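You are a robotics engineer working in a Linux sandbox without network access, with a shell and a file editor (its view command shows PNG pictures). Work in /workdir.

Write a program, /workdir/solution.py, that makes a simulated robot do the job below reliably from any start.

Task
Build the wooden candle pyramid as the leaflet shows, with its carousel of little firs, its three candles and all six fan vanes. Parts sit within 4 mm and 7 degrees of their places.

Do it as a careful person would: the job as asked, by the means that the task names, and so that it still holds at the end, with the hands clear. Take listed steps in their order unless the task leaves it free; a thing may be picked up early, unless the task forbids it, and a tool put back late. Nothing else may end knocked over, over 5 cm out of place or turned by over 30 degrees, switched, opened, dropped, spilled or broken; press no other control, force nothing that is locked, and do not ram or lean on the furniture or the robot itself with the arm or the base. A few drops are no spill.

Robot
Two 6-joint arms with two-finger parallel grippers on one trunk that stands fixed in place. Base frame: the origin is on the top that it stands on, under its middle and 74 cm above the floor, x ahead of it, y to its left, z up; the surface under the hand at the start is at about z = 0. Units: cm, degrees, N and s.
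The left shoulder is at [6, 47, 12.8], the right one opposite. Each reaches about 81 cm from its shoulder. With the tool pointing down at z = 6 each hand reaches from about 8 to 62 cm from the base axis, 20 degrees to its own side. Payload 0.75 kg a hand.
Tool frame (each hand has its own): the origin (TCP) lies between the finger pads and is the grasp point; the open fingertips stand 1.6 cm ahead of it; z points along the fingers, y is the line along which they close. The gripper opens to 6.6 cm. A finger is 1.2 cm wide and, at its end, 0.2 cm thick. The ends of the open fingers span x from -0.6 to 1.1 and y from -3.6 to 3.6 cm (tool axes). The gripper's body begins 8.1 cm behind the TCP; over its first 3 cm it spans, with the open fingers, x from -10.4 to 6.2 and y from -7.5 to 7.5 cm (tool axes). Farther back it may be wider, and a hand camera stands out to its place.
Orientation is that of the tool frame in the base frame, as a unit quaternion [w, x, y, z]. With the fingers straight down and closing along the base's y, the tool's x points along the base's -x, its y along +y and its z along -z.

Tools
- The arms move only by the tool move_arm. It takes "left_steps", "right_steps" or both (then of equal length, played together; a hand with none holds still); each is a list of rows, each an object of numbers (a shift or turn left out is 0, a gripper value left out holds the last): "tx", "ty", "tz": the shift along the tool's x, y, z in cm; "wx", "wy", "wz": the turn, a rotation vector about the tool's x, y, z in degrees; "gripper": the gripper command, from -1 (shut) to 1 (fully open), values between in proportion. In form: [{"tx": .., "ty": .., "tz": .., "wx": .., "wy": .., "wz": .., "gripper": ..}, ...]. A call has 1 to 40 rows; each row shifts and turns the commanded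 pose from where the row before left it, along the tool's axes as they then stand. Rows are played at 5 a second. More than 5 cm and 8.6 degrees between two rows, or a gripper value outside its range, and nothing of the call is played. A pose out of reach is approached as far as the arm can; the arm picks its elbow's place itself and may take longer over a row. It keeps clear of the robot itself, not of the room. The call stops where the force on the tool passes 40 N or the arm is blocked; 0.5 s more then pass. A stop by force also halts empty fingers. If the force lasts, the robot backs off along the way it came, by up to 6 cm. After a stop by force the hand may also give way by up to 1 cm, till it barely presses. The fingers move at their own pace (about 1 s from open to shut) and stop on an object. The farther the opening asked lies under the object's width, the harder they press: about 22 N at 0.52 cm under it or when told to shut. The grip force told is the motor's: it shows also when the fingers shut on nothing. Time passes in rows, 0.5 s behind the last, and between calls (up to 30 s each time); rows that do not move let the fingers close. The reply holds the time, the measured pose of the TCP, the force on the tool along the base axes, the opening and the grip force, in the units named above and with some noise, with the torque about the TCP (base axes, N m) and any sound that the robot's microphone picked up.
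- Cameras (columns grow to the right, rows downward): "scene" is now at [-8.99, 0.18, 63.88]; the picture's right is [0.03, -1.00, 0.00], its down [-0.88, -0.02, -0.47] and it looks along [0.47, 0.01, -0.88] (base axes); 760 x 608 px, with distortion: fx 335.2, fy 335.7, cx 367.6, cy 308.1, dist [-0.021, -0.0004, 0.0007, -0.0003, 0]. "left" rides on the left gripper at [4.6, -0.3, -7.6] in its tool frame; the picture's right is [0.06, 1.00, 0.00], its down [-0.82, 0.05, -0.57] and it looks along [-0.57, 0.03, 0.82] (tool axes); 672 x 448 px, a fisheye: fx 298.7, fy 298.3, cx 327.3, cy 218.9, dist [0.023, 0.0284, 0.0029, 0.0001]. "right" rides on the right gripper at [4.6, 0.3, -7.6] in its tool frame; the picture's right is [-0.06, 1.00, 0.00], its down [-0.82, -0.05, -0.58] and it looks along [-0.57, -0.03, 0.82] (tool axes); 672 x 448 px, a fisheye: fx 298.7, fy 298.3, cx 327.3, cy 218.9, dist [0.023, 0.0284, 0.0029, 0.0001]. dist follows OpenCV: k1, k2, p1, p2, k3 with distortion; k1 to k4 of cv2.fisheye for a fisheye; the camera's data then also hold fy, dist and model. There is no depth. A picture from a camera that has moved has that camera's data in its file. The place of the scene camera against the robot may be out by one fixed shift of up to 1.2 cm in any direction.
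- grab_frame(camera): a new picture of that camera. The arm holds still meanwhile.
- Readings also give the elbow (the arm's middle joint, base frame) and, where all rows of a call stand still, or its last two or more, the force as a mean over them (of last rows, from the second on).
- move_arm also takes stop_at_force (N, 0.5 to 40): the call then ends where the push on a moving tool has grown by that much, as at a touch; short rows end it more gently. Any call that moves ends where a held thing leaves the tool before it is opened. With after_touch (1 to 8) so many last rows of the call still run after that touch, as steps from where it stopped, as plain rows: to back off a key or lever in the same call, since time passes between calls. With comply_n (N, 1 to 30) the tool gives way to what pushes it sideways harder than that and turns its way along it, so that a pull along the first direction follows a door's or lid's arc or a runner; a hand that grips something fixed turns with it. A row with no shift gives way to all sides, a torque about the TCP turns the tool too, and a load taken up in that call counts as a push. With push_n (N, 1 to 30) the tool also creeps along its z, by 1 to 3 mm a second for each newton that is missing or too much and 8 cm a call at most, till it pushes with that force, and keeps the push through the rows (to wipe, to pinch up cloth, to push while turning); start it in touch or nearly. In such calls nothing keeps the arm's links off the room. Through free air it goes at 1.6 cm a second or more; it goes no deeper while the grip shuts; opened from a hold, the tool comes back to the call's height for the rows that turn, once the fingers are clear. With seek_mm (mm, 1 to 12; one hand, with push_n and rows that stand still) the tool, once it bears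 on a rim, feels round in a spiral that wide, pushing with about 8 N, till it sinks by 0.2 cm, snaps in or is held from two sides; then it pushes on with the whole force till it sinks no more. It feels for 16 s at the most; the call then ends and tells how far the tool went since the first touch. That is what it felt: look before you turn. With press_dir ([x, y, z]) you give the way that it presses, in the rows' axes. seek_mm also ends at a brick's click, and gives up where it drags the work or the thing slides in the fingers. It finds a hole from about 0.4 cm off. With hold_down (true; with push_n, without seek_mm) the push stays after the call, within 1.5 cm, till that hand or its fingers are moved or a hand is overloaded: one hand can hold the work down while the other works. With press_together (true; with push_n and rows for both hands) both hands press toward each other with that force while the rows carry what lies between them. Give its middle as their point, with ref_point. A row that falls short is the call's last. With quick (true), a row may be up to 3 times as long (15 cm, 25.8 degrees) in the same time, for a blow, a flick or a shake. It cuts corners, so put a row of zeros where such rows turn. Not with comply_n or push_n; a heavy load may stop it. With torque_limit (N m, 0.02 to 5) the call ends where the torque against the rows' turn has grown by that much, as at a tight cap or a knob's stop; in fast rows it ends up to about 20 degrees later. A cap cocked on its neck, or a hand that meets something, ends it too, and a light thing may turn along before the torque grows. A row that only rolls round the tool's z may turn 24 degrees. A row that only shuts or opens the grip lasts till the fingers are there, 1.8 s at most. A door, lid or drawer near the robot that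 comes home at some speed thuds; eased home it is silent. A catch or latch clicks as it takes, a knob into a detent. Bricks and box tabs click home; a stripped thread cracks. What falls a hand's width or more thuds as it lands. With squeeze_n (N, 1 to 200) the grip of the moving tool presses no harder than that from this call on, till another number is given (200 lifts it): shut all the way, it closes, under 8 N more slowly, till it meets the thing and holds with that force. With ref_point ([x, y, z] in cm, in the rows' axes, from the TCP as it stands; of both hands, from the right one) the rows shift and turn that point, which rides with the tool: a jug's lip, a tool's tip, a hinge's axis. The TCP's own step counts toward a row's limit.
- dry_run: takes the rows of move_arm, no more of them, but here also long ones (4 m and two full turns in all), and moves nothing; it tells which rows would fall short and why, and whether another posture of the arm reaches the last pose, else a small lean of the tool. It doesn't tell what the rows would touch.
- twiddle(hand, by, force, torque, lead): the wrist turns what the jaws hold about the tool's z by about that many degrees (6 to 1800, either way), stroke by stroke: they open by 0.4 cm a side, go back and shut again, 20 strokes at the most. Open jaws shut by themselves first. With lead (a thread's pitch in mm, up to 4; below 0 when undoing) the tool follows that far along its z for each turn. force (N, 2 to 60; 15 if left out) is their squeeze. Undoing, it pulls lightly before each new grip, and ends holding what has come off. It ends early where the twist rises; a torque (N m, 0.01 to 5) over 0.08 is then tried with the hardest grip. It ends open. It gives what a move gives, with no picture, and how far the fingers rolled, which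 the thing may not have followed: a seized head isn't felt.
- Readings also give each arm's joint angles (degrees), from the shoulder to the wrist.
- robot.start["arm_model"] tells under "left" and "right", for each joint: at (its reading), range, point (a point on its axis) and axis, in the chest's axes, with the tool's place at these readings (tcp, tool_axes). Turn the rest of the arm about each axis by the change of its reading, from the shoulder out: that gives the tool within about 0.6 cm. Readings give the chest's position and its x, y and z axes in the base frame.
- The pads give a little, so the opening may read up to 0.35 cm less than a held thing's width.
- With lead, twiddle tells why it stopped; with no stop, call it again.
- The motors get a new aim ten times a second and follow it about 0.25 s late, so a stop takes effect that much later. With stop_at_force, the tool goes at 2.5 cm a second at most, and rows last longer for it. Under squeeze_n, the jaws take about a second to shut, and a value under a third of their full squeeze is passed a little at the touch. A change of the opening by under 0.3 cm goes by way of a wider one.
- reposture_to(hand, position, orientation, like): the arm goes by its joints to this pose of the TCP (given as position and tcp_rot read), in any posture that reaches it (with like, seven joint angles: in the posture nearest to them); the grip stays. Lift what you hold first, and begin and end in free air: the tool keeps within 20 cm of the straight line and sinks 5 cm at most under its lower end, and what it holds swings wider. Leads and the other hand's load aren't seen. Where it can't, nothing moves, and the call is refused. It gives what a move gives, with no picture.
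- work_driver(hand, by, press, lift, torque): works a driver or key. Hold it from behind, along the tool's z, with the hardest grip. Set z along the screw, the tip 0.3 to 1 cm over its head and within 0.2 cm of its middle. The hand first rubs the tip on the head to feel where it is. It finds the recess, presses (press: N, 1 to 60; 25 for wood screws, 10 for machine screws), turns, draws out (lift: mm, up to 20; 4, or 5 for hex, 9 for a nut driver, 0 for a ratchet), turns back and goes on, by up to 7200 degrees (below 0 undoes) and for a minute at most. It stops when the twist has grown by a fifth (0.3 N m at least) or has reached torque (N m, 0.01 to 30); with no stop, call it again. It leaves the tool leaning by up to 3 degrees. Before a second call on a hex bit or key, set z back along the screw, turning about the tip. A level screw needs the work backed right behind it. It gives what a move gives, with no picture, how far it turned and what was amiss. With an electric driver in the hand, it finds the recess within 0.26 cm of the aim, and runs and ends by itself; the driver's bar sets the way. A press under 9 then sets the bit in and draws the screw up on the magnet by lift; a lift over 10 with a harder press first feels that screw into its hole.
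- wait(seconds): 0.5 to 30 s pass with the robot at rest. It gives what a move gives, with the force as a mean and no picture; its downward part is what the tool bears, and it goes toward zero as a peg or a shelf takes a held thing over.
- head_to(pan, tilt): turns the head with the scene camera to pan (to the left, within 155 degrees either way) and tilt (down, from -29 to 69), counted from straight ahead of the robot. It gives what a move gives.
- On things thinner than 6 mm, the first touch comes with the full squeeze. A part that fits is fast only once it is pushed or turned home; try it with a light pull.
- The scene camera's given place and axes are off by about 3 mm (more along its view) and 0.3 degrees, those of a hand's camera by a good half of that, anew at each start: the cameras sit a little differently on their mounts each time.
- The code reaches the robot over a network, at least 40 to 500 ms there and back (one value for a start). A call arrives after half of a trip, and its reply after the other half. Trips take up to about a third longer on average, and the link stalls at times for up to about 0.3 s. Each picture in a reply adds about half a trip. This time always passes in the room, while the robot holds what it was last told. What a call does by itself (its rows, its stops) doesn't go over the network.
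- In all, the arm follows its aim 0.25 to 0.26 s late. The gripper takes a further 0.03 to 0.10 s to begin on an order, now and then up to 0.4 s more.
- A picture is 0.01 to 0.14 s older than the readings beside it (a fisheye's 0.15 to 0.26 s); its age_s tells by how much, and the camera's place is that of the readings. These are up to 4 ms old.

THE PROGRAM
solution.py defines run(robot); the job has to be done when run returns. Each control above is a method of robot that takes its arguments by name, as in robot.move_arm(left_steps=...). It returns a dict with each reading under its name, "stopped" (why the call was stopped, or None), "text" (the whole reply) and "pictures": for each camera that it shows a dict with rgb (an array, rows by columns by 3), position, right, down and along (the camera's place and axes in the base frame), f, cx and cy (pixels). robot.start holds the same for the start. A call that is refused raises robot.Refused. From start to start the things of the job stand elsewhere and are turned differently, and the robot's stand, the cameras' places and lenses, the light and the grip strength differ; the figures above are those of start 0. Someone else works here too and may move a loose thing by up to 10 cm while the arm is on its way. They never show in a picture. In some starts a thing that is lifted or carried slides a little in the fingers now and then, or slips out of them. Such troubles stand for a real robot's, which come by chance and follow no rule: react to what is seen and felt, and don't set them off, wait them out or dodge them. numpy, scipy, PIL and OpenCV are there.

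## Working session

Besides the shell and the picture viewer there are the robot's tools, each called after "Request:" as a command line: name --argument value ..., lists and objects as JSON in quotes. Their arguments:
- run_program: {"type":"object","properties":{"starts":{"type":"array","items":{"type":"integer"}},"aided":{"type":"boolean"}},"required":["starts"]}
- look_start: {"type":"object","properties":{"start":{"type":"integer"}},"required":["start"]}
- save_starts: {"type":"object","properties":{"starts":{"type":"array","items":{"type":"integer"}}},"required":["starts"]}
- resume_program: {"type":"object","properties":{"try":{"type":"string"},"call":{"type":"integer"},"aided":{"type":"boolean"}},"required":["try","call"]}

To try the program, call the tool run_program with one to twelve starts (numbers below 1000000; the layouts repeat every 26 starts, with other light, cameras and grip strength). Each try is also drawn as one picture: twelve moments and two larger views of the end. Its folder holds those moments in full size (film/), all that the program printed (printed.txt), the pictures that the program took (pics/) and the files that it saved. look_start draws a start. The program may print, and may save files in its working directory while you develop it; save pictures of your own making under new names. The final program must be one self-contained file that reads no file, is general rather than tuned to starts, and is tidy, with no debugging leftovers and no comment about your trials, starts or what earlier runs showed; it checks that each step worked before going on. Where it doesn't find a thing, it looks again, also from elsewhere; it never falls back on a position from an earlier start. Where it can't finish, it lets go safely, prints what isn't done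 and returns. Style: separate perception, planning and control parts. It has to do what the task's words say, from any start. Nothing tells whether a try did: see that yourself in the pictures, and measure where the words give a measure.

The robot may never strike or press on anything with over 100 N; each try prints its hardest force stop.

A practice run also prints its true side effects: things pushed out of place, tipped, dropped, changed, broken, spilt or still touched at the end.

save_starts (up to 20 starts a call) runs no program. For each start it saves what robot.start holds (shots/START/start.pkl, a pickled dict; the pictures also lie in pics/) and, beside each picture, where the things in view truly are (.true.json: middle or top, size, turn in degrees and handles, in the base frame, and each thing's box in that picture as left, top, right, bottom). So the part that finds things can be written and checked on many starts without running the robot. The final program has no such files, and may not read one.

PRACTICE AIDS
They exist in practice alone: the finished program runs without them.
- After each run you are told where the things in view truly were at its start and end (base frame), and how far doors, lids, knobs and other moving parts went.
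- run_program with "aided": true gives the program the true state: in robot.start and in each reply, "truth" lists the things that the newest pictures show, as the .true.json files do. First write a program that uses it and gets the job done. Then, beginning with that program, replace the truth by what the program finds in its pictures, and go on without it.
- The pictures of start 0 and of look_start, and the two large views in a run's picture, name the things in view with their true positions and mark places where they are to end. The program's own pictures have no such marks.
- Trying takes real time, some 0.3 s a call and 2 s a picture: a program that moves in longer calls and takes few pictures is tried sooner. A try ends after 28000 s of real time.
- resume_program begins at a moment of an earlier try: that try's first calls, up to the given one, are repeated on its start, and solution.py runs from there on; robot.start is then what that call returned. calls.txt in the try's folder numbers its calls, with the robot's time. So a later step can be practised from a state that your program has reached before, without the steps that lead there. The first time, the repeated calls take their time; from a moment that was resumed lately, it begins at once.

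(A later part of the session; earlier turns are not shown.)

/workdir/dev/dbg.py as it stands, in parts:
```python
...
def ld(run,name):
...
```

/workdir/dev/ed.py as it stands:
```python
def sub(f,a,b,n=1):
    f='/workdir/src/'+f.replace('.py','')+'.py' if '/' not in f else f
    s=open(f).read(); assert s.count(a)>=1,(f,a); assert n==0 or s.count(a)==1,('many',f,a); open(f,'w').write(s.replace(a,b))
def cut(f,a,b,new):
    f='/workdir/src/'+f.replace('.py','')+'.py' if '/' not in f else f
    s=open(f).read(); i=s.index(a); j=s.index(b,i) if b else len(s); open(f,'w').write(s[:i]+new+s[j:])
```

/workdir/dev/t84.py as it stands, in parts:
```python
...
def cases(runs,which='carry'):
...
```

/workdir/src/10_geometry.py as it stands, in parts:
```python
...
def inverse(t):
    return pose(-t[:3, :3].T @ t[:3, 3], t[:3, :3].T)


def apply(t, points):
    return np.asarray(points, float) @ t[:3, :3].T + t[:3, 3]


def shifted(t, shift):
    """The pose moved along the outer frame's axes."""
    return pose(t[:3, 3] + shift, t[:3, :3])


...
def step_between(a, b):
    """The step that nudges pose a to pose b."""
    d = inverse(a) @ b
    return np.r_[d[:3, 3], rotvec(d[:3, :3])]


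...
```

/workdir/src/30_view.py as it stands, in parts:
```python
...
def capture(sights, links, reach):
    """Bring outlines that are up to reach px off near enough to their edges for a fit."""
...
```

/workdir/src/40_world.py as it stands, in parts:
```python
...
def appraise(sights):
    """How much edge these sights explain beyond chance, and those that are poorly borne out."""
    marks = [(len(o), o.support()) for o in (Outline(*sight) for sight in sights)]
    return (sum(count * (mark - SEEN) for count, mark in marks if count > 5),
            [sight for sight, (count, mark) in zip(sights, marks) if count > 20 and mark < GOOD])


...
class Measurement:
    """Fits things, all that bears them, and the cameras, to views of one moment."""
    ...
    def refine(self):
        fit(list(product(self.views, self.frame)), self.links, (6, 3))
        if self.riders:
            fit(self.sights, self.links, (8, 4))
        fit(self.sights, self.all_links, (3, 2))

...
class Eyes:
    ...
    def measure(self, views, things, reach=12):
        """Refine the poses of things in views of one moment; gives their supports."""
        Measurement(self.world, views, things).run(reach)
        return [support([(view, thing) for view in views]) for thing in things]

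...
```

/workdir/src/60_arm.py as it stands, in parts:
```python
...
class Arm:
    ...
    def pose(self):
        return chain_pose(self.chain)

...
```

```bash
cd /workdir/dev; python3 - <<'P'
from ed import sub
sub('40_world',"""    def doubts(self, view, thing):""","""    def match_ends(self, thing):
        \"\"\"Slide a held thing along its axis to where its ends show, as its sides look alike all along.\"\"\"
        link, start, merits = thing.link, thing.link.pose, {}
        for shift in np.arange(-12, 13) / 5:
            link.pose = start @ pose(shift * Z)
            merits[shift] = appraise(list(product(self.views, [thing])))[0] - abs(shift) - 2 * bool(shift)
        shift = max(merits, key=merits.get)
        link.pose, link.mean = (start, link.mean) @ pose(shift * Z)
        if shift:
            self.refine()

    def doubts(self, view, thing):""")
sub('40_world',"""            for swivel in (0, -7, 7, -15, 15, -26, 26):""","""            for drop in (0.7, 1.4, 2.1, -0.8):
                link.pose = link.mean = shifted(link.mean, -drop * thing.host.pose[2, :3] * (1, 0, 1))
                yield capture(own, [link], 14)
            for swivel in (0, -7, 7, -15, 15, -26, 26):""")
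sub('40_world',"""        self.refine()
        (merit, poor), best, tried""","""        self.refine()
        for thing in filter(is_held, self.things) if len(self.views) > 1 else ():
            self.match_ends(thing)
        (merit, poor), best, tried""")
P
OMP_NUM_THREADS=1 timeout 575 python3 t84.py carry 12 new
```

```text
spindle 12 bad [0 0 0 0] cpu [0.53 0.64 0.65 0.64 0.65]
disc 12 bad [1 1 1 0] cpu [0.99 1.12 1.06 1.09 1.09]
fir 12 bad [0 0 0 0] cpu [0.72 0.9  0.93 0.92 1.07]
pillar 12 bad [0 0 0 0] cpu [2.78 3.08 2.9  3.08 3.05]
yoke 12 bad [1 0 1 0] cpu [2.1  2.93 2.27 2.93 2.32]
candle 12 bad [0 0 0 0] cpu [0.58 0.64 0.66 0.66 0.63]
hub 12 bad [0 0 0 0] cpu [0.62 0.73 0.73 0.72 0.74]
vane 12 bad [0 0 0 0] cpu [1.38 1.76 2.14 2.36 2.29]
```

```bash
cd /workdir; ls dev src runs | head -150; cat dev/t84.py; diff -r src dev/src_bak_1150
```

```text
dev:
build.sh
carry.sh
dbg.py
dl.sh
e.py
e2.py
ed.py
ends.py
ex1.py
ex2.py
ex3.py
ex4.py
ex_lib.py
final_0725.py
final_1150.py
layouts
lg.sh
load.py
mock.py
mont.py
old_job.py
pparts.py
pshapes.py
src_bak_0550
src_bak_0800
src_bak_1150
stats.py
t1.py
t10.py
t11.py
t12.py
t13.py
t14.py
t15.py
t16.py
t17.py
t18.py
t19.py
t2.py
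t20.py
t21.py
t22.py
t23.py
t24.py
t25.py
t26.py
t27.py
t28.py
t29.py
t3.py
t30.py
t31.py
t32.py
t4.py
t40.py
t41.py
t42.py
t43.py
t44.py
t45.py
t46.py
t47.py
t4b.py
t5.py
t50.py
t51.py
t52.py
t53.py
t54.py
t55.py
t6.py
t60.py
t61.py
t62.py
t63.py
t64.py
t65.py
t7.py
t70.py
t71.py
t8.py
t80.py
t81.py
t82.py
t83.py
t84.py
t85.py
t9.py
tail.py
util.py
x_cap.py
x_d1.py
x_d2.py
x_drop.py
x_dry.py
x_l.py
x_vane.py

runs:
002_start1
004_start0
005_start24
006_start0
006_start2
006_start4
007_start23
007_start24
008_start3
008_start4
008_start7
009_start0
009_start1
009_start10
009_start2
009_start3
009_start5
009_start6
009_start7
010_start0
010_start11
010_start12
010_start14
010_start3
010_start7
010_start8
010_start9
011_start1
011_start10
011_start13
011_start15
011_start2
011_start4
011_start5
011_start6
012_start2
013_start16
013_start17
013_start18
013_start19
013_start20
013_start21
013_start22
013_start23
013_start24
013_start25
014_start260
014_start262
014_start263
014_start267
from dbg import *
import re,collections
def cases(runs,which='carry'):
    out=collections.defaultdict(list)
    for f in sorted(sum((glob.glob('/workdir/runs/%s_start*/log.txt'%r) for r in runs),[])):
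        run=f.split('/')[-2]; ctx=''
        for l in open(f):
            if ' plan ' in l: ctx='pick'
            if ' delivery ' in l: ctx='carry' if 'RELAY' not in l else ''
            if ' pushed ' in l: ctx='push'
            if ' measure ' in l: kind=re.search(r"\['(\w+)",l)[1]
            if 'moved in hand' in l:
                if ctx==which: out[kind].append((run,int(l.split()[0][1:])))
                if ctx=='carry': ctx='line'
    return out
def one(a):
    kind,run,n=a; res=[]; cpu=[]
    for s in (0,)+SL:
        E,vs,ts,arg=ld(run,'%04d_measure'%n); p=ts[0]
        up=pose(p.host.pose[2,:3]*s)
        p.link.pose,p.link.mean=up@p.link.pose,up@p.link.mean
        t0=time.process_time(); E.measure(vs,ts); cpu.append(time.process_time()-t0); res.append(apply(inverse(ts[1].pose),p.pose[:3,3]) if len(ts)>1 else p.pose[:3,3])
    return kind,run,n,np.array([np.linalg.norm(r-res[0]) for r in res[1:]]),res[0],np.array(cpu)
SL=(.8,1.3,1.8,-1)
if __name__=='__main__':
    C=cases(['023','021'],sys.argv[1]); N=int(sys.argv[2]); kinds=sys.argv[4:] or list(C)
    jobs=[(k,*c) for k in kinds for c in C[k][::max(len(C[k])//N,1)][:N]]
    from multiprocessing import Pool
    R=Pool(2).map(one,jobs,1); pickle.dump(R,open('/tmp/t84_%s.pkl'%sys.argv[3],'wb'))
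    for k in kinds:
        e=np.array([r[3] for r in R if r[0]==k]); print(k,len(e),'bad',(e>.2).sum(0),'cpu',np.mean([r[5] for r in R if r[0]==k],0))
diff -r src/40_world.py dev/src_bak_1150/40_world.py
141,151d140
<     def match_ends(self, thing):
<         """Slide a held thing along its axis to where its ends show, as its sides look alike all along."""
<         link, start, merits = thing.link, thing.link.pose, {}
<         for shift in np.arange(-12, 13) / 5:
<             link.pose = start @ pose(shift * Z)
<             merits[shift] = appraise(list(product(self.views, [thing])))[0] - abs(shift) - 2 * bool(shift)
<         shift = max(merits, key=merits.get)
<         link.pose, link.mean = (start, link.mean) @ pose(shift * Z)
<         if shift:
<             self.refine()
< 
161,163d149
<             for drop in (0.7, 1.4, 2.1, -0.8):
<                 link.pose = link.mean = shifted(link.mean, -drop * thing.host.pose[2, :3] * (1, 0, 1))
<                 yield capture(own, [link], 14)
185,186d170
<         for thing in filter(is_held, self.things) if len(self.views) > 1 else ():
<             self.match_ends(thing)
diff -r src/60_arm.py dev/src_bak_1150/60_arm.py
153,155d152
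<     def back_off(self):
<         self.follow(self.line(backed(self.pose)))
< 
diff -r src/70_steps.py dev/src_bak_1150/70_steps.py
9d8
< WEDGED = 0.09           # by how much the opening falls short when the fingers' backs meet something
132c131
<         arm.back_off()
---
>         arm.follow(arm.line(backed(arm.pose)))
172c171
<         self.unhand(move.arm, move.width)
---
>         self.leave(move.arm, parting_width(move.width))
175,182d173
< 
<     def unhand(self, arm, width):
<         """Leave a part of this width; fingers that wedge between its neighbours open only half as far."""
<         arm.let_go(parting_width(width))
<         if (opening := arm.width) < parting_width(width) - WEDGED:
<             arm.shut()
<             arm.let_go((width + opening) / 2)
<         arm.back_off()
```

```bash
cd /workdir/dev; python3 - <<'E'
import pickle,numpy as np
o=pickle.load(open('/tmp/t84_old.pkl','rb')); n=pickle.load(open('/tmp/t84_new.pkl','rb'))
O={r[:3]:r for r in o}
for r in n:
    if r[:3] in O:
        d=np.linalg.norm(O[r[:3]][4]-r[4])
        if d>.03 or (r[3]>.2).any(): print(r[:3],round(d,3),r[3].round(2),O[r[:3]][3].round(2))
print(len(o),len(n))
E
cat ../src/40_world.py; cat t85.py
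```

```text
('disc', '023_start324', 63) 0.0 [0.21 0.21 0.21 0.01] [0.21 1.5  2.05 0.17]
('yoke', '021_start302', 231) 0.0 [0.21 0.01 0.04 0.03] [0.03 0.02 0.67 0.26]
('yoke', '021_start304', 233) 0.0 [0.   0.   2.68 0.  ] [0.11 0.16 2.39 0.  ]
('candle', '023_start332', 264) 0.065 [0.11 0.06 0.06 0.06] [0.08 0.01 0.19 0.07]
96 96
# ======================================================================================
# Perception 5: the world as the cameras have shown it
# ======================================================================================

TRIM_SPREAD = (0.15, 0.15, 0.15, 0.3, 0.3, 0.3)     # what calibration leaves of a hand's error
SEEN = 0.3                                          # the least support of a thing that is there
GOOD = 0.52                                         # the support of a thing that is well fitted
EVERYTHING = (MAT, BASE, *RACKS, YOKE, HUB, FIR, VANE, PILLAR, SPINDLE, DISC, CANDLE)


def camera_pose(picture):
    axes = np.column_stack([picture['right'], picture['down'], picture['along']])
    return pose(picture['position'], Rotation.from_matrix(axes).as_matrix())


def lineage(thing):
    """A thing and the things that bear it."""
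    return [thing] + lineage(thing.host) if isinstance(thing, Thing) else []


def turns(thing):
    return bool(thing.socket and thing.socket.turns)


def is_held(thing):
    return bool(thing.host) and not isinstance(thing.host, Thing)


def support(sights):
    """From 0 to 1: how well the pictures bear out these sights (view, thing); SEEN if hidden."""
    outlines = [o for o in (Outline(*sight) for sight in sights) if len(o) > 5]
    return SEEN + sum((o.support() - SEEN) * len(o) for o in outlines) / max(sum(map(len, outlines)), 25)


def appraise(sights):
    """How much edge these sights explain beyond chance, and those that are poorly borne out."""
    marks = [(len(o), o.support()) for o in (Outline(*sight) for sight in sights)]
    return (sum(count * (mark - SEEN) for count, mark in marks if count > 5),
            [sight for sight, (count, mark) in zip(sights, marks) if count > 20 and mark < GOOD])


def snapshot(links):
    return {link: (link.pose, link.mean) for link in links}


def restore(state):
    for link in state:
        link.pose, link.mean = state[link]


def exposure(view, thing):
    """The share of a thing that a view should show."""
    return view.unhidden(thing.sample, ignored=[thing]).mean()


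class World:
    """All known things, and how far the pyramid has got."""

    def __init__(self):
        self.things = [Thing(TRUNK, np.eye(4))]
        self.refuted = []       # supposed things that a look from near did not bear out

    def of(self, *kinds):
        return [thing for thing in self.things if thing.kind in kinds]

    def on(self, *hosts):
        return [thing for thing in self.things if thing.host in hosts]

    def built(self, *kinds):
        return [thing for thing in self.of(*kinds) if lineage(thing)[-1].kind is BASE]

    def spare(self, *kinds):
        return [thing for thing in self.of(*kinds) if thing not in self.built(*kinds)]

    def loose(self, *kinds):
        return [thing for thing in self.of(*kinds) if not thing.host]

    def empty_sockets(self, kind):
        return [(host, socket) for host in self.things for socket in host.kind.sockets
                if socket.kind is kind and not any(thing.socket is socket for thing in self.things)]

    def vacancies(self, kind):
        """The pyramid's empty sockets for a kind, as (host, socket)."""
        return [(host, socket) for host, socket in self.empty_sockets(kind)
                if lineage(host)[-1].kind is BASE]

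    def to_do(self):
        """The kinds that the pyramid still lacks, in the leaflet's order."""
        return [kind for kind, count in LEAFLET.items() if len(self.built(kind)) < count]

    def missing(self, kind):
        return LEAFLET.get(kind, 1) - len(self.of(kind))

    def forget(self, *things):
        self.things = [other for other in self.things if set(things).isdisjoint(lineage(other))]


class Measurement:
    """Fits things, all that bears them, and the cameras, to views of one moment."""

    def __init__(self, world, views, things):
        self.world, self.views, self.things = world, views, things
        self.family = list(dict.fromkeys(member for thing in things for member in lineage(thing)))
        self.riders = [thing for thing in world.on(*filter(turns, self.family))]
        self.frame = [thing for thing in self.family if thing not in self.riders]
        self.trims = [view.trim for view in views]
        self.links = [thing.link for thing in self.frame] + self.trims
        self.all_links = self.links + [thing.link for thing in self.riders]
        self.sights = list(product(views, self.frame + self.riders))

    def aim(self, view, reach):
        """Lay a view on the things that stand still."""
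        still = dict.fromkeys(self.world.of(BASE, MAT, *RACKS) + [
            thing for thing in self.frame if thing.host and not is_held(thing)])
        capture(list(product([view], still)), [view.trim], reach)
        fit(list(product([view], still)), [view.trim], (5, 3))

    def refine(self):
        fit(list(product(self.views, self.frame)), self.links, (6, 3))
        if self.riders:
            fit(self.sights, self.links, (8, 4))
        fit(self.sights, self.all_links, (3, 2))

    def spins(self, rotor):
        """The turns of the disc or the hub at which its holes and its parts seem to be."""
        riders = {thing.socket: thing for thing in self.world.on(rotor)}
        angles = np.arange(0, rotor.kind.symmetry, 1.5) - rotor.kind.symmetry / 2
        places, scores = np.array([rotor.pose @ turn(angle * Z) for angle in angles]), 0
        for view in self.views:
            search = Search(view)
            for socket in rotor.kind.sockets:
                mark, paint = ((socket.kind.shape.middle, socket.kind.paint)
                               if socket in riders else ((socket.travel + 0.1) * Z, HOLE))
                points = (places @ socket.pose @ pose(mark))[:, :3, 3]
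                seen = view.unhidden(points, rotor, riders.values())
                scores += (search.match_at(paint, points) - 0.5) * seen
        scores = gaussian_filter1d(scores, 1.5, mode='wrap') - np.abs(angles) / 150
        peaks = np.nonzero(scores == maximum_filter1d(scores, 9, mode='wrap'))[0]
        return angles[peaks[np.argsort(-scores[peaks])[:4]]]

    def match_ends(self, thing):
        """Slide a held thing along its axis to where its ends show, as its sides look alike all along."""
        link, start, merits = thing.link, thing.link.pose, {}
        for shift in np.arange(-12, 13) / 5:
            link.pose = start @ pose(shift * Z)
            merits[shift] = appraise(list(product(self.views, [thing])))[0] - abs(shift) - 2 * bool(shift)
        shift = max(merits, key=merits.get)
        link.pose, link.mean = (start, link.mean) @ pose(shift * Z)
        if shift:
            self.refine()

    def doubts(self, view, thing):
        """Tries out, one at each turn, the reasons why a view may not bear a thing out."""
        thing = thing.host if thing in self.riders else thing
        link, own = thing.link, [(view, member) for member in [thing] + self.riders * turns(thing)]
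        if turns(thing):
            for spin in (-6, 6, *self.spins(thing)):
                link.pose, link.mean = link.pose @ turn(spin * Z), link.mean @ turn(spin * Z)
                yield
        elif is_held(thing):
            for drop in (0.7, 1.4, 2.1, -0.8):
                link.pose = link.mean = shifted(link.mean, -drop * thing.host.pose[2, :3] * (1, 0, 1))
                yield capture(own, [link], 14)
            for swivel in (0, -7, 7, -15, 15, -26, 26):
                link.pose, link.mean = pivot(PADS[:3, 3], swivel * Y) @ (link.pose, link.mean)
                yield capture(own, [link], 22)
            for spin in (-8, 8, -16, 16, -25, 25, -35, 35) if thing.rolls else ():
                link.pose, link.mean = link.pose @ turn(spin * Z), link.mean @ turn(spin * Z)
                yield capture(own, [link], 14)
        elif thing in self.things:
            yield capture(own, [link], 22)
            for bearing in range(0, 360, 60) if thing.socket else ():
                link.pose = link.mean @ turn(polar(2.5 * thing.spread[3], bearing))
                yield
        for trim in self.trims if is_held(thing) else [view.trim]:
            yield capture(own, [trim], 20)

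    def run(self, reach):
        for view in self.views:
            self.aim(view, reach)
        for thing in self.things:
            if not thing.host and thing.kind is not BASE:
                capture([(self.views[0], thing)], [thing.link], reach)
        self.refine()
        for thing in filter(is_held, self.things) if len(self.views) > 1 else ():
            self.match_ends(thing)
        (merit, poor), best, tried = appraise(self.sights), snapshot(self.all_links), set()
        while untried := [sight for sight in poor if self.subject(sight) not in tried]:
            sight, start = untried[0], best
            tried.add(self.subject(sight))
            for _ in self.doubts(*sight):
                self.refine()
                result = appraise(self.sights)
                if result[0] > merit + 5:
                    (merit, poor), best = result, snapshot(self.all_links)
                if self.subject(sight) not in map(self.subject, poor):
                    break
                restore(start)
            restore(best)
        self.adopt()

    def subject(self, sight):
        _, thing = sight
        return thing.host if thing in self.riders else thing if turns(thing) else sight

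    def adopt(self):
        """Expect each thing where it is now, in so far as it is free to move."""
        for thing in self.frame:
            link = thing.link
            if turns(thing) or thing.rolls:
                link.mean = nearest_twin(link.mean, link.pose, ROUND)
            if is_held(thing):
                slid = step_between(PADS, link.pose @ inverse(link.mean) @ PADS) * (1, 0, 1, 0, 1, 0)
                link.mean = nudged(PADS, slid) @ inverse(PADS) @ link.mean
            elif not thing.host:
                link.mean = link.pose


class Eyes:
    """Takes pictures and keeps the world up to date with them."""

    def __init__(self, robot, arms, world):
        self.robot, self.arms, self.world = robot, arms, world
        self.head_error = Link(np.eye(4), (0.7, 0.7, 0.7, 0.3, 0.3, 0.3))

    def look(self, arm=None):
        """A new view from an arm's camera, or from the head's."""
        name = arm.side if arm else 'scene'
        reply = self.robot.grab_frame(camera=name)
        picture = reply['pictures'][name]
        self.arms[0].readings.update(reply)
        if arm:
            trim, before = Link(np.eye(4), TRIM_SPREAD), arm.trim
            trim.pose, arm.trim = before.pose, trim
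            view = View(picture, arm.chain + [arm.mount], trim)
        else:
            trim = Link(np.eye(4), 0.2 * np.array(TRIM_SPREAD))
            view = View(picture, [Link(camera_pose(picture)), self.head_error, trim], trim)
        for thing in self.world.things + self.arms:
            view.add(thing)
        return view

    def discover(self, view, kinds=EVERYTHING):
        """Search a view for those things of these kinds that the world still lacks."""
        search = Search(view, self.world.refuted)
        for kind in kinds:
            for place in self.world.empty_sockets(kind):
                if self.world.missing(kind) > 0 and search.accept(part := seated(*place), 0.95):
                    self.world.things.append(part)
            if self.world.missing(kind) > 0:
                self.world.things += (search.find_mat() if kind is MAT else
                                      search.find_racked(kind) if kind in RACKS else
                                      search.find(kind, self.world.missing(kind)))

    def landmarks(self):
        return self.world.of(BASE, YOKE, HUB, MAT, *RACKS)

    def register(self, arm, view, first):
        """Lay a hand's view on the landmarks; its first view also sets its offsets and its mount."""
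        offsets, sights = arm.kin.offsets, [(view, thing) for thing in self.landmarks()]
        if first:
            capture([(view, arm)], [arm.mount], 14)
            fit([(view, arm)], [arm.mount], (6, 4, 2))
        before, results = snapshot(offsets), []
        for roll in (0, -4, 4, -8, 8) if first else (0, -3, 3):
            restore(before)
            offsets[5].pose = offsets[5].pose @ turn(roll * Z)
            capture(sights, offsets, 50 if first else 26)
            fit(sights, offsets, (10, 6, 3))
            results.append((support(sights), snapshot(offsets), arm.pose))
        score, fitted, hand = max(results, key=lambda result: result[0])
        restore(fitted if first and score > SEEN else before)
        if score > SEEN:
            view.trim.pose = view.trim.pose @ inverse(arm.pose) @ hand
        return score > SEEN

    def calibrate(self, views):
        """Adjust the joints' offsets, the cameras and the landmarks to all these views at once."""
        links = [thing.link for thing in self.landmarks()] + [view.trim for view in views]
        sights = [(view, thing) for view in views for thing in self.landmarks()]
        for arm in self.arms:
            links += arm.kin.offsets + [arm.kin.foot, arm.mount]
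            sights += [(view, arm) for view in views if arm.mount in view.chain][:2]
        fit(sights, links + [self.head_error], (4, 3, 2))
        for arm in self.arms:
            arm.kin.adopt_offsets()
        for thing in self.landmarks():
            thing.link.mean = thing.link.pose

    def discord(self, view):
        """How much a view is at odds with the calibration; above 1, it is not to be trusted."""
        strain = np.linalg.norm(step_between(np.eye(4), view.trim.pose) / TRIM_SPREAD)
        return strain / 5 + 9 * (support([(view, thing) for thing in self.landmarks()]) < SEEN)

    def measure(self, views, things, reach=12):
        """Refine the poses of things in views of one moment; gives their supports."""
        Measurement(self.world, views, things).run(reach)
        return [support([(view, thing) for view in views]) for thing in things]

    def confirm(self, view, thing):
        """Find a thing again in a view, in whatever way and place it now lies there."""
        before = snapshot([other.link for other in self.world.things])
        self.measure([view], [thing], 14 if view.fisheye else 5)
        del view.things[thing]
        search = Search(view)
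        score = search.judge(thing, search.evidence(thing.kind))
        if not thing.socket and score < 1.35:
            for other in search.find(thing.kind):
                del view.things[other]
                if search.scores[other] > score + 0.3 * (thing.kind not in LEAFLET):
                    score = search.scores[other]
                    alike = 180 if thing.kind in RACKS else thing.kind.symmetry
                    thing.put(nearest_twin(other.pose, thing.pose, alike), other.spread)
        view.add(thing)
        seen = self.measure([view], [thing], 4)[0]
        if score > 0.6 or seen > (SEEN if thing.socket else GOOD):
            return True
        restore(before)
        return False

    def review(self, view, doubtful=()):
        """Follow moved things, find new and doubtful ones afresh, and give those that seem gone."""
        for thing in doubtful:
            if exposure(view, thing) > 0.7:
                self.world.forget(thing)
                del view.things[thing]
        sights = [(view, thing) for thing in self.landmarks()]
        capture(sights, [view.trim], 8)
        fit(sights, [view.trim])
        gone = [thing for thing in self.world.of(BASE, *RACKS, *LEAFLET)
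                if not is_held(thing) and exposure(view, thing) > 0.7
                and support([(view, thing)]) < SEEN and not self.confirm(view, thing)]
        self.discover(view)
        return gone
from t84 import *
np.set_printoptions(precision=0,linewidth=250)
S=np.arange(-2,2.01,.2); print(S*10)
for which in ('pick','carry','push'):
  C=cases(['023','021'],which)['spindle']
  for run,n in C[::len(C)//8][:8]:
    E,vs,ts,arg=ld(run,'%04d_measure'%n); p=ts[0]; E.measure(vs,ts); P=p.link.pose; m=[]; t0=time.process_time()
    for s in S:
        p.link.pose=P@pose(s*Z); m.append(appraise([(v,p) for v in vs])[0])
    print(which,run[-3:],' '.join('%3.0f'%(x-m[10]) for x in m),'%.1fs'%(time.process_time()-t0))
```

```bash
cd /workdir; cat src/70_steps.py src/80_job.py
```

```text
# ======================================================================================
# Control 2: the steps that move one part
# ======================================================================================

PARKS = {'left': (25, 43, 28), 'right': (25, -36, 28)}
GAP = 0.45              # how far before its socket a part is lined up
PRESS = 0.9             # how far beyond a touch the soft arm is aimed to press lightly
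HOME = 0.2              # how far above its seat a part still counts as home
WEDGED = 0.09           # by how much the opening falls short when the fingers' backs meet something
PEG = 1.3               # the length of a pillar's peg


def sideways(step):
    return np.hypot(step[0], step[1])


class Hands:
    """Moves parts with one hand while the other one's camera watches."""

    def __init__(self, arms, world, eyes, planner):
        self.arms, self.world, self.eyes, self.planner = arms, world, eyes, planner

    def other(self, arm):
        return self.arms[arm is self.arms[0]]

    def can_go(self, arm, hand, width=None):
        """Travel to a hand pose, if there is a free way."""
        route = self.planner.space(arm).route(arm.kin.solve(hand), max(arm.width, width or 0))
        if route and not (near(hand, arm.pose, 0.3, 1) and abs((width or arm.width) - arm.width) < 0.5):
            arm.travel(route, width)
        return bool(route)

    def go(self, arm, hand, width=None):
        """Travel to a hand pose, with the other arm parked first if it bars the way."""
        other = self.other(arm)
        if not (self.can_go(arm, hand, width) or
                self.can_go(other, self.parking(other)) and self.can_go(arm, hand, width)):
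            self.planner.failed.append(hand)
            raise Setback(f'the {arm.side} arm has no free way')

    def parking(self, arm):
        place = np.array(PARKS[arm.side], float)
        return pose(place, rot(heading(place - arm.kin.shoulder) * Z) @ rot(180 * Y))

    def park(self, *arms):
        for arm in arms:
            self.go(arm, self.parking(arm))

    def make_way(self, move):
        """Park the idle arm if it stands in the way of a move."""
        helper = self.other(move.arm)
        if min(self.planner.space_beside(helper, move).clearance(helper.joints, helper.width)) < 2.5:
            self.park(helper)

    def watch(self, move):
        """Let the idle hand watch a move's end if it can; gives the arms that will see it."""
        helper = self.other(move.arm)
        if any(self.can_go(helper, hand, OPEN)
               for hand in islice(self.planner.watch_poses(helper, move), 4)):
            return [move.arm, helper]
        self.make_way(move)
        return [move.arm]

    def peek(self, arm, spots, distances, subject=None):
        """A view of some points from a hand that goes there for it; None if it cannot."""
        hands = islice(self.planner.lookouts(arm, spots, distances, subject), 3)
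        if not self.world.on(arm) and any(self.can_go(arm, hand, OPEN) for hand in hands):
            return self.eyes.look(arm)
        return None

    def examine(self, thing):
        """Look at a thing from near, with either hand in turn, and forget it if it is not there."""
        for arm in self.arms:
            self.park(self.other(arm))
            view = self.peek(arm, thing.sample, (20, 28), thing)
            if view and self.eyes.confirm(view, thing):
                return
        self.world.forget(thing)
        raise Setback(f'a {thing.kind.name} is not in its place')

    def approach(self, move):
        """Stand off from a part, planning the move anew each time that it is seen from near."""
        part = move.part
        for _ in range(4):
            arm = move.arm
            self.make_way(move)
            self.go(arm, backed(move.hands[0]), viewing_width(move.width))
            if not self.eyes.confirm(self.eyes.look(arm), part):
                self.world.forget(part)
                self.world.refuted.append(part)
                raise Setback(f'the {part.kind.name} is not where it was')
            move = self.planner.next_move(part.kind, [part])
            if not move:
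                break
            if move.arm is arm and near(backed(move.hands[0]), arm.pose, 1.5, 13):
                return move
        raise Setback(f'the {part.kind.name} cannot be taken as it lies')

    def pick(self, move):
        move = self.approach(move)
        arm, part = move.arm, move.part
        self.grasp(move, move.hands[0], move.start.where)
        part.meant_for = move.goal.socket
        arm.follow(arm.line(shifted(arm.pose, move.start.rise * Z), 0.6))
        self.check_hold(part, [arm])

    def grasp(self, move, hand, where):
        """Advance to a hand pose and shut on the move's part, which should then be in this pose."""
        arm, part = move.arm, move.part
        arm.reach(backed(hand, STANDOFF - 1), approach_width(move.width), 0.3)
        arm.reach(hand)
        if near(hand, arm.pose, 0.7, 6):
            arm.shut()
        if abs(arm.width + PAD_GIVE - move.width) > 0.2 + 0.08 * move.width:
            self.planner.failed.append(hand)
            self.leave(arm, approach_width(max(move.width, arm.width)))
            raise Setback(f'the fingers missed the {part.kind.name}')
        part.put(arm.pose @ inverse(hand) @ where, IN_HAND, arm, about=arm.pose @ PADS)

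    def check_hold(self, part, watchers, marks=()):
        """See how a part sits in the fingers, and where it is against some other things."""
        views = [self.eyes.look(arm) for arm in watchers]
        supports = self.eyes.measure(views, [part, *marks])
        if part.host.width < EMPTY:
            raise Setback(f'the {part.kind.name} has left the fingers')
        for thing, seen in zip([part, *marks[:1]], supports):
            if seen < 0.6 * SEEN:
                raise Setback(f'the {thing.kind.name} is not seen where it should be')

    def leave(self, arm, width):
        arm.let_go(width)
        arm.back_off()

    def deliver(self, part, shelve=False):
        """Set a held part into its socket, or else lay it down to be taken in a better way."""
        move = self.planner.delivery(part, shelve)
        if not move:
            raise Setback(f'the {part.kind.name} cannot be set down as it is held')
        self.make_way(move)
        self.go(move.arm, shifted(move.hands[0], move.goal.rise * Z))
        if move.goal.socket:
            self.fit_in(move, self.watch(move))
        else:
            self.lay_down(move)

    def lay_down(self, move):
        arm, part = move.arm, move.part
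        self.check_hold(part, [arm])
        down = just_over_table(part, part.pose) @ inverse(part.link.pose)
        arm.follow(arm.line(down, 0.5), free=False)
        part.put(part.pose, PROPPED)
        self.leave(arm, viewing_width(move.width))
        if not self.eyes.confirm(self.eyes.look(arm), part):
            self.world.forget(part)

    def fit_in(self, move, watchers):
        """Bring a part home and let it go; if the fingers kept it short, take it higher up for the rest."""
        for regrips in (2, 1, 0):
            self.bring_home(move, watchers)
            hand = move.arm.pose
            self.release(move, watchers)
            if self.height(move) < HOME or not regrips:
                break
            self.grasp(move, shifted(hand, min(self.height(move) + 0.1, 0.5) * Z), move.part.pose)

    def release(self, move, watchers):
        """Let a part go in its socket, and see how it sits there."""
        part, socket, short = move.part, move.goal.socket, self.height(move)
        short *= short > HOME
        part.put(self.stations(move)[-1] @ pose(short / 2 * Z) @ socket.droop,
                 socket.spread + short * np.eye(6)[2], move.goal.host, socket)
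        self.unhand(move.arm, move.width)
        if self.eyes.measure([self.eyes.look(watcher) for watcher in watchers], [part])[0] <= SEEN:
            self.examine(part)

    def unhand(self, arm, width):
        """Leave a part of this width; fingers that wedge between its neighbours open only half as far."""
        arm.let_go(parting_width(width))
        if (opening := arm.width) < parting_width(width) - WEDGED:
            arm.shut()
            arm.let_go((width + opening) / 2)
        arm.back_off()

    def height(self, move):
        """How far a move's part is above its seat."""
        return step_between(self.stations(move)[-1], move.part.pose)[2]

    def stations(self, move):
        """The poses in which a part meets what it goes into or onto, and then its pose at home."""
        part, socket = move.part, move.goal.socket
        home = nearest_twin(move.goal.host.pose @ socket.pose, part.pose,
                            ROUND if socket.turns else part.kind.symmetry)
        if part.kind is YOKE:
            tip = apply(self.world.built(SPINDLE)[0].pose, 2 * SPINDLE.shape.middle)
            return [pose(tip, home[:3, :3]), home @ pose(PEG * Z), home]
        return [home @ pose(socket.travel * Z), home]

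    def ahead(self, move):
        """The stations that the part has yet to pass, the last one being its home."""
        *gates, home = self.stations(move)
        steps = [step_between(gate, move.part.pose) for gate in gates]
        return [gate for gate, step in zip(gates, steps)
                if step[2] > -ENTERED or sideways(step) > 1] + [home]

    def bring_home(self, move, watchers):
        """Look, line up and push by turns, until the part is home, or nearly so and goes no further."""
        arm, part, before = move.arm, move.part, np.inf
        nearly = np.clip(move.goal.socket.travel / 2, 1, 3)
        marks = [move.goal.host] + (self.world.built(SPINDLE, PILLAR) if part.kind is YOKE else [])
        for _ in range(10):
            self.check_hold(part, watchers, marks)
            (station, *further), height = self.ahead(move), self.height(move)
            if not further and (height < HOME or before - 0.1 < height < nearly):
                return
            if not further or self.line_up(part, station):
                self.push(move)
            before = height
        self.planner.failed.append(arm.pose)
        raise Setback(f'the {part.kind.name} does not go in')

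    def line_up(self, part, gate):
        """Bring a part just before a gate; tells whether it is there without another look."""
        arm, ready = part.host, gate @ pose(GAP * Z)
        hand, miss = ready @ inverse(part.link.pose), step_between(ready, part.pose)
        if sideways(miss) > 2 or not near(ready, part.pose, 9, 14) or arm.kin.slack(arm.kin.solve(hand)) < -4:
            raise Setback(f'the {part.kind.name} is far from where it was meant to be')
        if miss[2] < 0.1 - GAP:
            arm.follow(arm.line(shifted(arm.pose, (0.4 - miss[2]) * Z)))
            return False
        if sideways(miss) < 0.06 and near(ready, part.pose, 0.3, 1.5):
            return True
        close = near(ready, part.pose, 0.8, 3)
        miss = arm.settle(hand, part.link.pose[:3, 3], 0.07 if close else 0.2)
        return close and sideways(miss) < 0.2

    def push(self, move):
        """Press a part on through its next station, stirring it round if it does not yield."""
        arm, part = move.arm, move.part
        station, *further = self.ahead(move)
        grasp = inverse(part.link.pose)
        pressed = station @ pose(-(PRESS if further else 0.5 * PRESS) * Z) @ grasp
        through = -ENTERED - 0.05 if further else 1
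        arm.follow(arm.line(pressed, 0.3 if further else 0.8), free=False)
        if step_between(station, part.pose)[2] > through:
            arm.stir(shifted(pressed, (arm.pose[2, 3] - PRESS - pressed[2, 3]) * Z))
        if len(further) == 1 and step_between(station, part.pose)[2] < through:
            self.push(move)

    def disengage(self):
        """After a setback: see whether a hand still has its part, and draw part and hands clear."""
        for part in self.world.on(*self.arms):
            arm = part.host
            arm.shut()
            gates = [host.pose @ socket.pose @ pose(socket.travel * Z)
                     for host, socket in self.world.vacancies(part.kind)]
            rise = HOVER + max([0] + [gate[2, 3] - part.pose[2, 3] for gate in gates
                                      if sideways(step_between(gate, part.pose)) < 6])
            arm.follow(arm.line(shifted(arm.pose, rise * Z), 0.8))
            if arm.width < EMPTY:
                self.world.forget(part)
        for arm in self.arms:
            if way := self.planner.space(arm).escape():
                arm.travel(way)
# ======================================================================================
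# Control 3: the job
# ======================================================================================

HEAD_VIEWS = ((12, 58), (45, 55), (-30, 55))        # pan and tilt
SEARCH_SPOTS = {'left': ((45, 38), (48, 15), (25, 25), (20, 5)),
                'right': ((45, -25), (52, -3), (25, -20), (20, 0))}
PATIENCE = 10           # tries without progress after which the job is given up


class Builder:
    def __init__(self, robot):
        self.robot, readings = robot, dict(robot.start)
        self.arms = [Arm(robot, side, readings) for side in PARKS]
        self.world = World()
        self.eyes = Eyes(robot, self.arms, self.world)
        self.planner = Planner(self.arms, self.world)
        self.hands = Hands(self.arms, self.world, self.eyes, self.planner)

    def head_views(self):
        for pan, tilt in HEAD_VIEWS:
            self.robot.head_to(pan=pan, tilt=tilt)
            yield self.eyes.look()

    def views(self):
        """Views of the table: the head's with the hands clear, and then the hands' own."""
        self.hands.park(*self.arms)
        yield from self.head_views()
        for arm in self.arms:
            for spot in SEARCH_SPOTS[arm.side]:
                if view := self.hands.peek(arm, np.array([[*spot, 0.5]]), (34, 40)):
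                    yield view
            self.hands.park(arm)

    def prepare(self):
        """Take the arms out of the picture, survey the table and calibrate the arms on it."""
        for arm in self.arms:
            raised = shifted(arm.pose, max(PARKS[arm.side][2] - arm.pose[2, 3], 0) * Z)
            arm.travel([arm.kin.limited(arm.kin.solve(hand))
                        for hand in (raised, self.hands.parking(arm))])
        for survey in self.head_views():
            self.eyes.discover(survey)
            if self.world.of(BASE):
                break
        else:
            raise Setback('the base is not found')
        views = [survey]
        for arm in self.arms:
            views += self.calibrate(arm, views)
        self.world.forget(*self.world.loose(DISC, FIR, VANE))   # the head will now place them better

    def calibrate(self, arm, others):
        """Calibrate an arm on views of its own, together with other views; gives its own."""
        views = []
        for joints in self.planner.calibration_poses(arm, 5):
            if self.hands.can_go(arm, arm.kin.forward(joints)):
                view = self.eyes.look(arm)
                if self.eyes.register(arm, view, first=not views):
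                    views.append(view)
                    self.eyes.calibrate(others + views)
        self.hands.park(arm)
        while len(views) >= 3:
            worst = max(views, key=self.eyes.discord)
            if self.eyes.discord(worst) < 1:
                return views
            views.remove(worst)
            self.eyes.calibrate(others + views)
        raise Setback(f'the {arm.side} hand does not see the base well')

    def inspect(self):
        """See whether all is in its place, and look on from elsewhere while a part is not found."""
        for view in self.views():
            for thing in self.eyes.review(view):
                if thing in self.world.built(*LEAFLET):
                    self.hands.examine(thing)
            if not any(map(self.world.missing, LEAFLET)):
                break

    def choose(self, kind):
        """The next move for a kind of part; while there is none, the parts are looked for afresh."""
        views = self.views()
        while not (move := self.planner.first_move(kind)):
            if not (view := next(views, None)):
                self.world.forget(*self.world.loose(kind))
                raise Setback(f'no {kind.name} is found that can be taken')
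            self.eyes.review(view, doubtful=self.world.spare(kind))
        return move

    def advance(self, setbacks):
        """Take the next step of the leaflet, or what leads up to it."""
        kind, held = self.world.to_do()[0], self.world.on(*self.arms)
        if held:
            return self.hands.deliver(held[0], shelve=held[0].kind is not kind or setbacks % 3 == 0)
        move = self.choose(kind)
        self.hands.pick(move)
        self.hands.deliver(move.part)

    def proceed(self, setbacks):
        """Go on by a step, with a look at everything at the outset, after a setback and at the end."""
        if setbacks or not self.world.built(*LEAFLET):
            self.hands.disengage()
            self.inspect()
        if self.world.to_do():
            self.advance(setbacks)
        if not self.world.to_do():
            self.inspect()

    def build(self):
        """Go through the leaflet for as long as there is progress."""
        tries = setbacks = most = 0
        while tries < PATIENCE:
            worked = persevere(lambda: self.proceed(setbacks), 1)
            if worked and not self.world.to_do():
                return
            if len(self.world.built(*LEAFLET)) > most:
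                tries, setbacks, most = 0, 0, len(self.world.built(*LEAFLET))
            tries, setbacks = tries + 1, setbacks + (not worked)

    def stand_down(self):
        """Lay down whatever is held, and take the hands clear."""
        self.hands.disengage()
        for part in self.world.on(*self.arms):
            self.hands.deliver(part, shelve=True)
        self.hands.park(*self.arms)


def persevere(step, tries=4):
    """Repeat a step until it passes without a setback or a failed fit; tells whether it did."""
    for _ in range(tries):
        try:
            step()
            return True
        except (Setback, ValueError, cv2.error) as setback:
            print('Setback:', setback)
    return False


def run(robot):
    builder = Builder(robot)
    if persevere(builder.prepare):
        builder.build()
    persevere(builder.stand_down)
    lacking = [f'{LEAFLET[kind] - len(builder.world.built(kind))} x {kind.name}'
               for kind in builder.world.to_do()]
    print('Not fitted: ' + ', '.join(lacking) if lacking else 'The pyramid is built.')
```

```bash
cd /workdir/dev; cat dbg.py | head -40; cat build.sh; cat load.py; cat t80.py
```

```text
from load import *
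import os
RESUME=''
_cwd=os.getcwd(); os.chdir('/tmp'); 
import load
load.RESUME=''
exec(open('/workdir/dev/tail.py').read(),load.__dict__); os.chdir(_cwd)
def ld(run,name):
    f=sorted(glob.glob(f'/workdir/runs/{run}/dbg/{name}*'))[0]
    o=load._U(open(f,'rb')).load()
    def fix(x):
        if isinstance(x,View): x.smooth=cv2.GaussianBlur(x.rgb.astype(np.float32),(0,0),0.6)
        elif isinstance(x,(list,tuple)):
            for y in x: fix(y)
    fix(o)
    for x in (o if isinstance(o,tuple) else (o,)):
        for t in getattr(getattr(x,'world',None),'things',()):
            if not hasattr(t,'rolls'):
                t.rolls=is_held(t) and t.kind in WHEELS; t.link.info=np.linalg.inv(np.linalg.inv(t.link.info)+t.rolls*ROLLING)
        for a in getattr(x,'arms',()):
            if not hasattr(a.kin,'read_shoulder'):
                k=a.kin; k.read_shoulder=k.shoulder; k.shoulder=k.shoulder+k.foot.pose[:3,3]; k.foot=Link(pose(k.shoulder),(.3,.3,.3,.01,.01,.01))
    if run[:3]=='009' and isinstance(o,tuple) and isinstance(o[0],Eyes):
        for t in o[0].world.things:
            if is_held(t): t.link.info=np.linalg.inv(covariance(IN_HAND,PADS,t.link.pose))
            elif t.socket: t.link.info=Thing(t.kind,t.pose,t.socket.spread,t.host,t.socket).link.info; t.link.mean=t.link.mean@t.socket.droop
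    return o
def show(run,ns,size=440,pad=40,cols=4,out='/tmp/a.png',dots=True):
    ims=[]
    for n in ns:
        r=run
        if ':' in str(n): r,n=n.split(':'); r=run[:9]+r
        if glob.glob(f'/workdir/runs/{r}/dbg/%04d_confirm*'%int(n)):
            E,v,t=ld(r,'%04d_confirm'%int(n)); print(n,E.confirm(v,t)); vs,ts=[v],[t]
        else: E,vs,ts,a=ld(r,'%04d_measure'%int(n)); print(n,np.round(E.measure(vs,ts,*a),2))
        for v in vs:
            im=np.ascontiguousarray(overlay(v,[t for t in v.things if getattr(t,'kind',None) not in (MAT,TRUNK)] if dots else [E.world.things[0]],size,ts[0] if pad else None,pad=pad)); ims.append((n,im))
    rows=[[]]
    for n,im in ims:
        im=im.copy(); cv2.putText(im,str(n),(4,16),0,.5,(255,255,0),1)
#!/bin/bash
# usage: build.sh final | dev [checkpoint] [extra.py]
cd /workdir
python3 - "$@" <<'P'
import sys,glob
a=sys.argv[1:]+['']*3
s='\n\n\n'.join(open(f).read().strip('\n') for f in sorted(glob.glob('src/*.py')))+'\n'
if a[0]!='final':
    s+='\nRESUME = %r\n'%(a[1] and '/workdir/'+a[1])+(open(a[2]).read() if a[2] else '')+open('dev/tail.py').read()
compile(s,'s','exec'); open('solution.py','w').write(s); print(len(s.split('\n')),'lines')
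P
import glob, sys, pickle, json, time
sys.path.insert(0,'/workdir/dev')
for _f in sorted(glob.glob('/workdir/src/*.py')):
    exec(compile(open(_f).read(),_f,'exec'),globals())
from util import montage, camRp, quat2R
np.set_printoptions(precision=2,suppress=True,linewidth=170)
def campose(p):
    R,t=camRp(p); return pose(t,R)
def overlay(view,things=None,scale=2,crop=None,gamma=.75,flip=True,pad=25):
    im=(255*(view.rgb/255.)**gamma).astype(np.uint8)
    O=[Outline(view,t) for t in (things or view.things) if len(view.things[t][0].rows)]
    x0=y0=0
    if crop:
        px=np.vstack([o.pixels for o in O]+[np.zeros((0,2))]) if crop is True else Outline(view,crop).pixels
        if len(px):
            x0,y0=np.maximum(px.min(0)-pad,0).astype(int); x1,y1=(px.max(0)+pad).astype(int); im=im[y0:y1,x0:x1]
    if scale>20: scale=min(scale/im.shape[1],.75*scale/im.shape[0])
    im=cv2.resize(im,None,fx=scale,fy=scale,interpolation=cv2.INTER_CUBIC)
    for o in O:
        for p,c in zip(o.pixels,o.crease):
            u=((p-(x0,y0)+.5)*scale-.5)*16
            cv2.circle(im,(int(u[0]),int(u[1])),int(16*min(1.3,.35*scale)),(0,255,255) if c else (255,0,255),-1,cv2.LINE_AA,4)
    return im[::-1,::-1] if flip and view.fisheye else im
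from load import *
import json
TRUE={360:((33.8,6.5),-88,-31,-84),361:((17.9,7.5),-84,-89,29),362:((33.6,9.5),-90,-93,-91),363:((30.6,12.8),-88,-151,146),
364:((33.8,5.6),-90,-29,-83),365:((32.5,5.4),-89,-28,155),366:((36.7,6.3),-90,-89,140),367:((36.1,5.6),-95,-28,153),
368:((29.3,7.0),92,-90,37),369:((40.8,5.7),178,-152,35),370:((19.4,5.3),96,-151,-97),371:((28.8,10.5),-90,-150,153)}
def pic(f):
    p=json.load(open(f[:-4]+'.json')); p['rgb']=cv2.imread(f)[...,::-1].copy(); return p
def one(s):
    xy,by,hy,dy=TRUE[s]; d='/workdir/runs/024_start%d/pics/'%s
    base=Thing(BASE,pose((*xy,0),rot((by-90)*Z)),FLAT)
    things=[base]+[seated(base,k) for k in BASE.sockets]
    sp=things[1]
    hub=Thing(HUB,pose((*xy,16.0),rot(hy*Z)),SPINDLE.sockets[1].spread,sp,SPINDLE.sockets[1])
    disc=Thing(DISC,pose((*xy,3.4),rot((dy+30)*Z)),SPINDLE.sockets[0].spread,sp,SPINDLE.sockets[0])
    vanes=[seated(hub,k) for k in HUB.sockets]; things+=[hub,disc]+vanes+[seated(disc,k) for k in DISC.sockets]
    views=[]
    for cam in ('scene','left','right'):
        f=sorted(glob.glob(d+'*_%s.png'%cam),key=lambda s:int(s.split('/')[-1].split('_')[0]))[-1]
        p=pic(f); best=None
        for roll in ((0,) if cam=='scene' else (0,-3,3,-6,6,-9,9)):
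            trim=Link(np.eye(4),(.7,.7,.7,.4,.4,.4) if cam=='scene' else (1,1,1,5,5,5)); trim.pose=turn(roll*Z)
            v=View(p,[Link(camera_pose(p)),trim],trim)
            for t in things: v.add(t)
            ss=[(v,t) for t in things]
            capture(ss,[trim],12 if cam=='scene' else 50); fit(ss,[trim],(10,8,6,4,3,2))
            sc=support(ss)
            if not best or sc>best[0]: best=(sc,v)
        if best[0]>0.4: views.append(best[1])
    ss=list(product(views,things)); trims=[v.trim for v in views]
    fit(ss,trims+[hub.link,disc.link],(4,3,2))
    for t in vanes: t.put(t.pose,(.4,.4,.4,7,7,7),hub,t.socket)
    for v,t in product(views,vanes): v.add(t)
    fit(ss,trims+[t.link for t in vanes],(6,4,3,2))
    out=[]
    for t in vanes:
        nom=hub.pose@t.socket.pose
        out.append('root%.1f mid%.1f %.1f°(%.2f) |'%(10*np.linalg.norm(step_between(nom,t.pose)[:3]),10*np.linalg.norm(apply(nom,t.shape.middle)-t.middle),np.linalg.norm(step_between(nom,t.pose)[3:]),support([(v,t) for v in views])))
    return '%d views %d hub tilt %.1f '%(s,len(views),angle_between(hub.pose[:3,2],Z))+' '.join(out)
if __name__=='__main__':
    from multiprocessing import Pool
    for r in Pool(4).map(one,list(TRUE)): print(r)
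```

```bash
cd /workdir/dev; cat > t86.py <<'E'
from t84 import *
def one(a):
    kind,run,n=a; res=[]
    E,vs,ts,arg=ld(run,'%04d_measure'%n); p=ts[0]
    if len(vs)<2: return None
    log=[]
    orig=Measurement.match_ends
    def me(self,t):
        b=t.pose.copy(); orig(self,t); log.append(step_between(b,t.pose)[:3])
    Measurement.match_ends=me
    E.measure(vs,ts); Measurement.match_ends=orig
    r1=apply(inverse(ts[1].pose),p.pose[:3,3]) if len(ts)>1 else p.pose[:3,3]
    return kind,run,n,log[0]
if __name__=='__main__':
    N=int(sys.argv[2]); jobs=[]
    for w in sys.argv[1].split(','):
        C=cases(['023','021'],w)
        jobs+=[(k,*c) for k in C for c in C[k][::max(len(C[k])//N,1)][:N]]
    from multiprocessing import Pool
    R=[r for r in Pool(2).map(one,jobs,1) if r]
    print(len(R))
    for r in R:
        if np.linalg.norm(r[3])>.001: print(r)
E
time OMP_NUM_THREADS=1 timeout 560 python3 t86.py push,line 20
```

```text
273
('spindle', '021_start306', 48, array([-0.01, -0.  , -0.85]))
('spindle', '021_start306', 51, array([-0.  ,  0.  , -0.91]))
('yoke', '021_start302', 254, array([ 0.  , -0.05,  0.98]))
real	3m27.620s
user	6m47.788s
sys	0m0.952s
```

```bash
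cd /workdir/dev; grep -n -E "^#0*(3[5-9]|4[0-9]|5[0-9]|6[0-2]) " ../runs/021_start306/log.txt | cut -c1-220; echo; grep -n -E "^#0*(22[89]|2[345][0-9]|26[0-5]) " ../runs/021_start302/log.txt | cut -c1-220; python3 dbg.py 021_start306 48 51 302:254
```

```text
48 [0.64 0.63]
51 [0.68 0.63]
254 [0.53 0.81 0.58 0.76 0.74 0.75]
```

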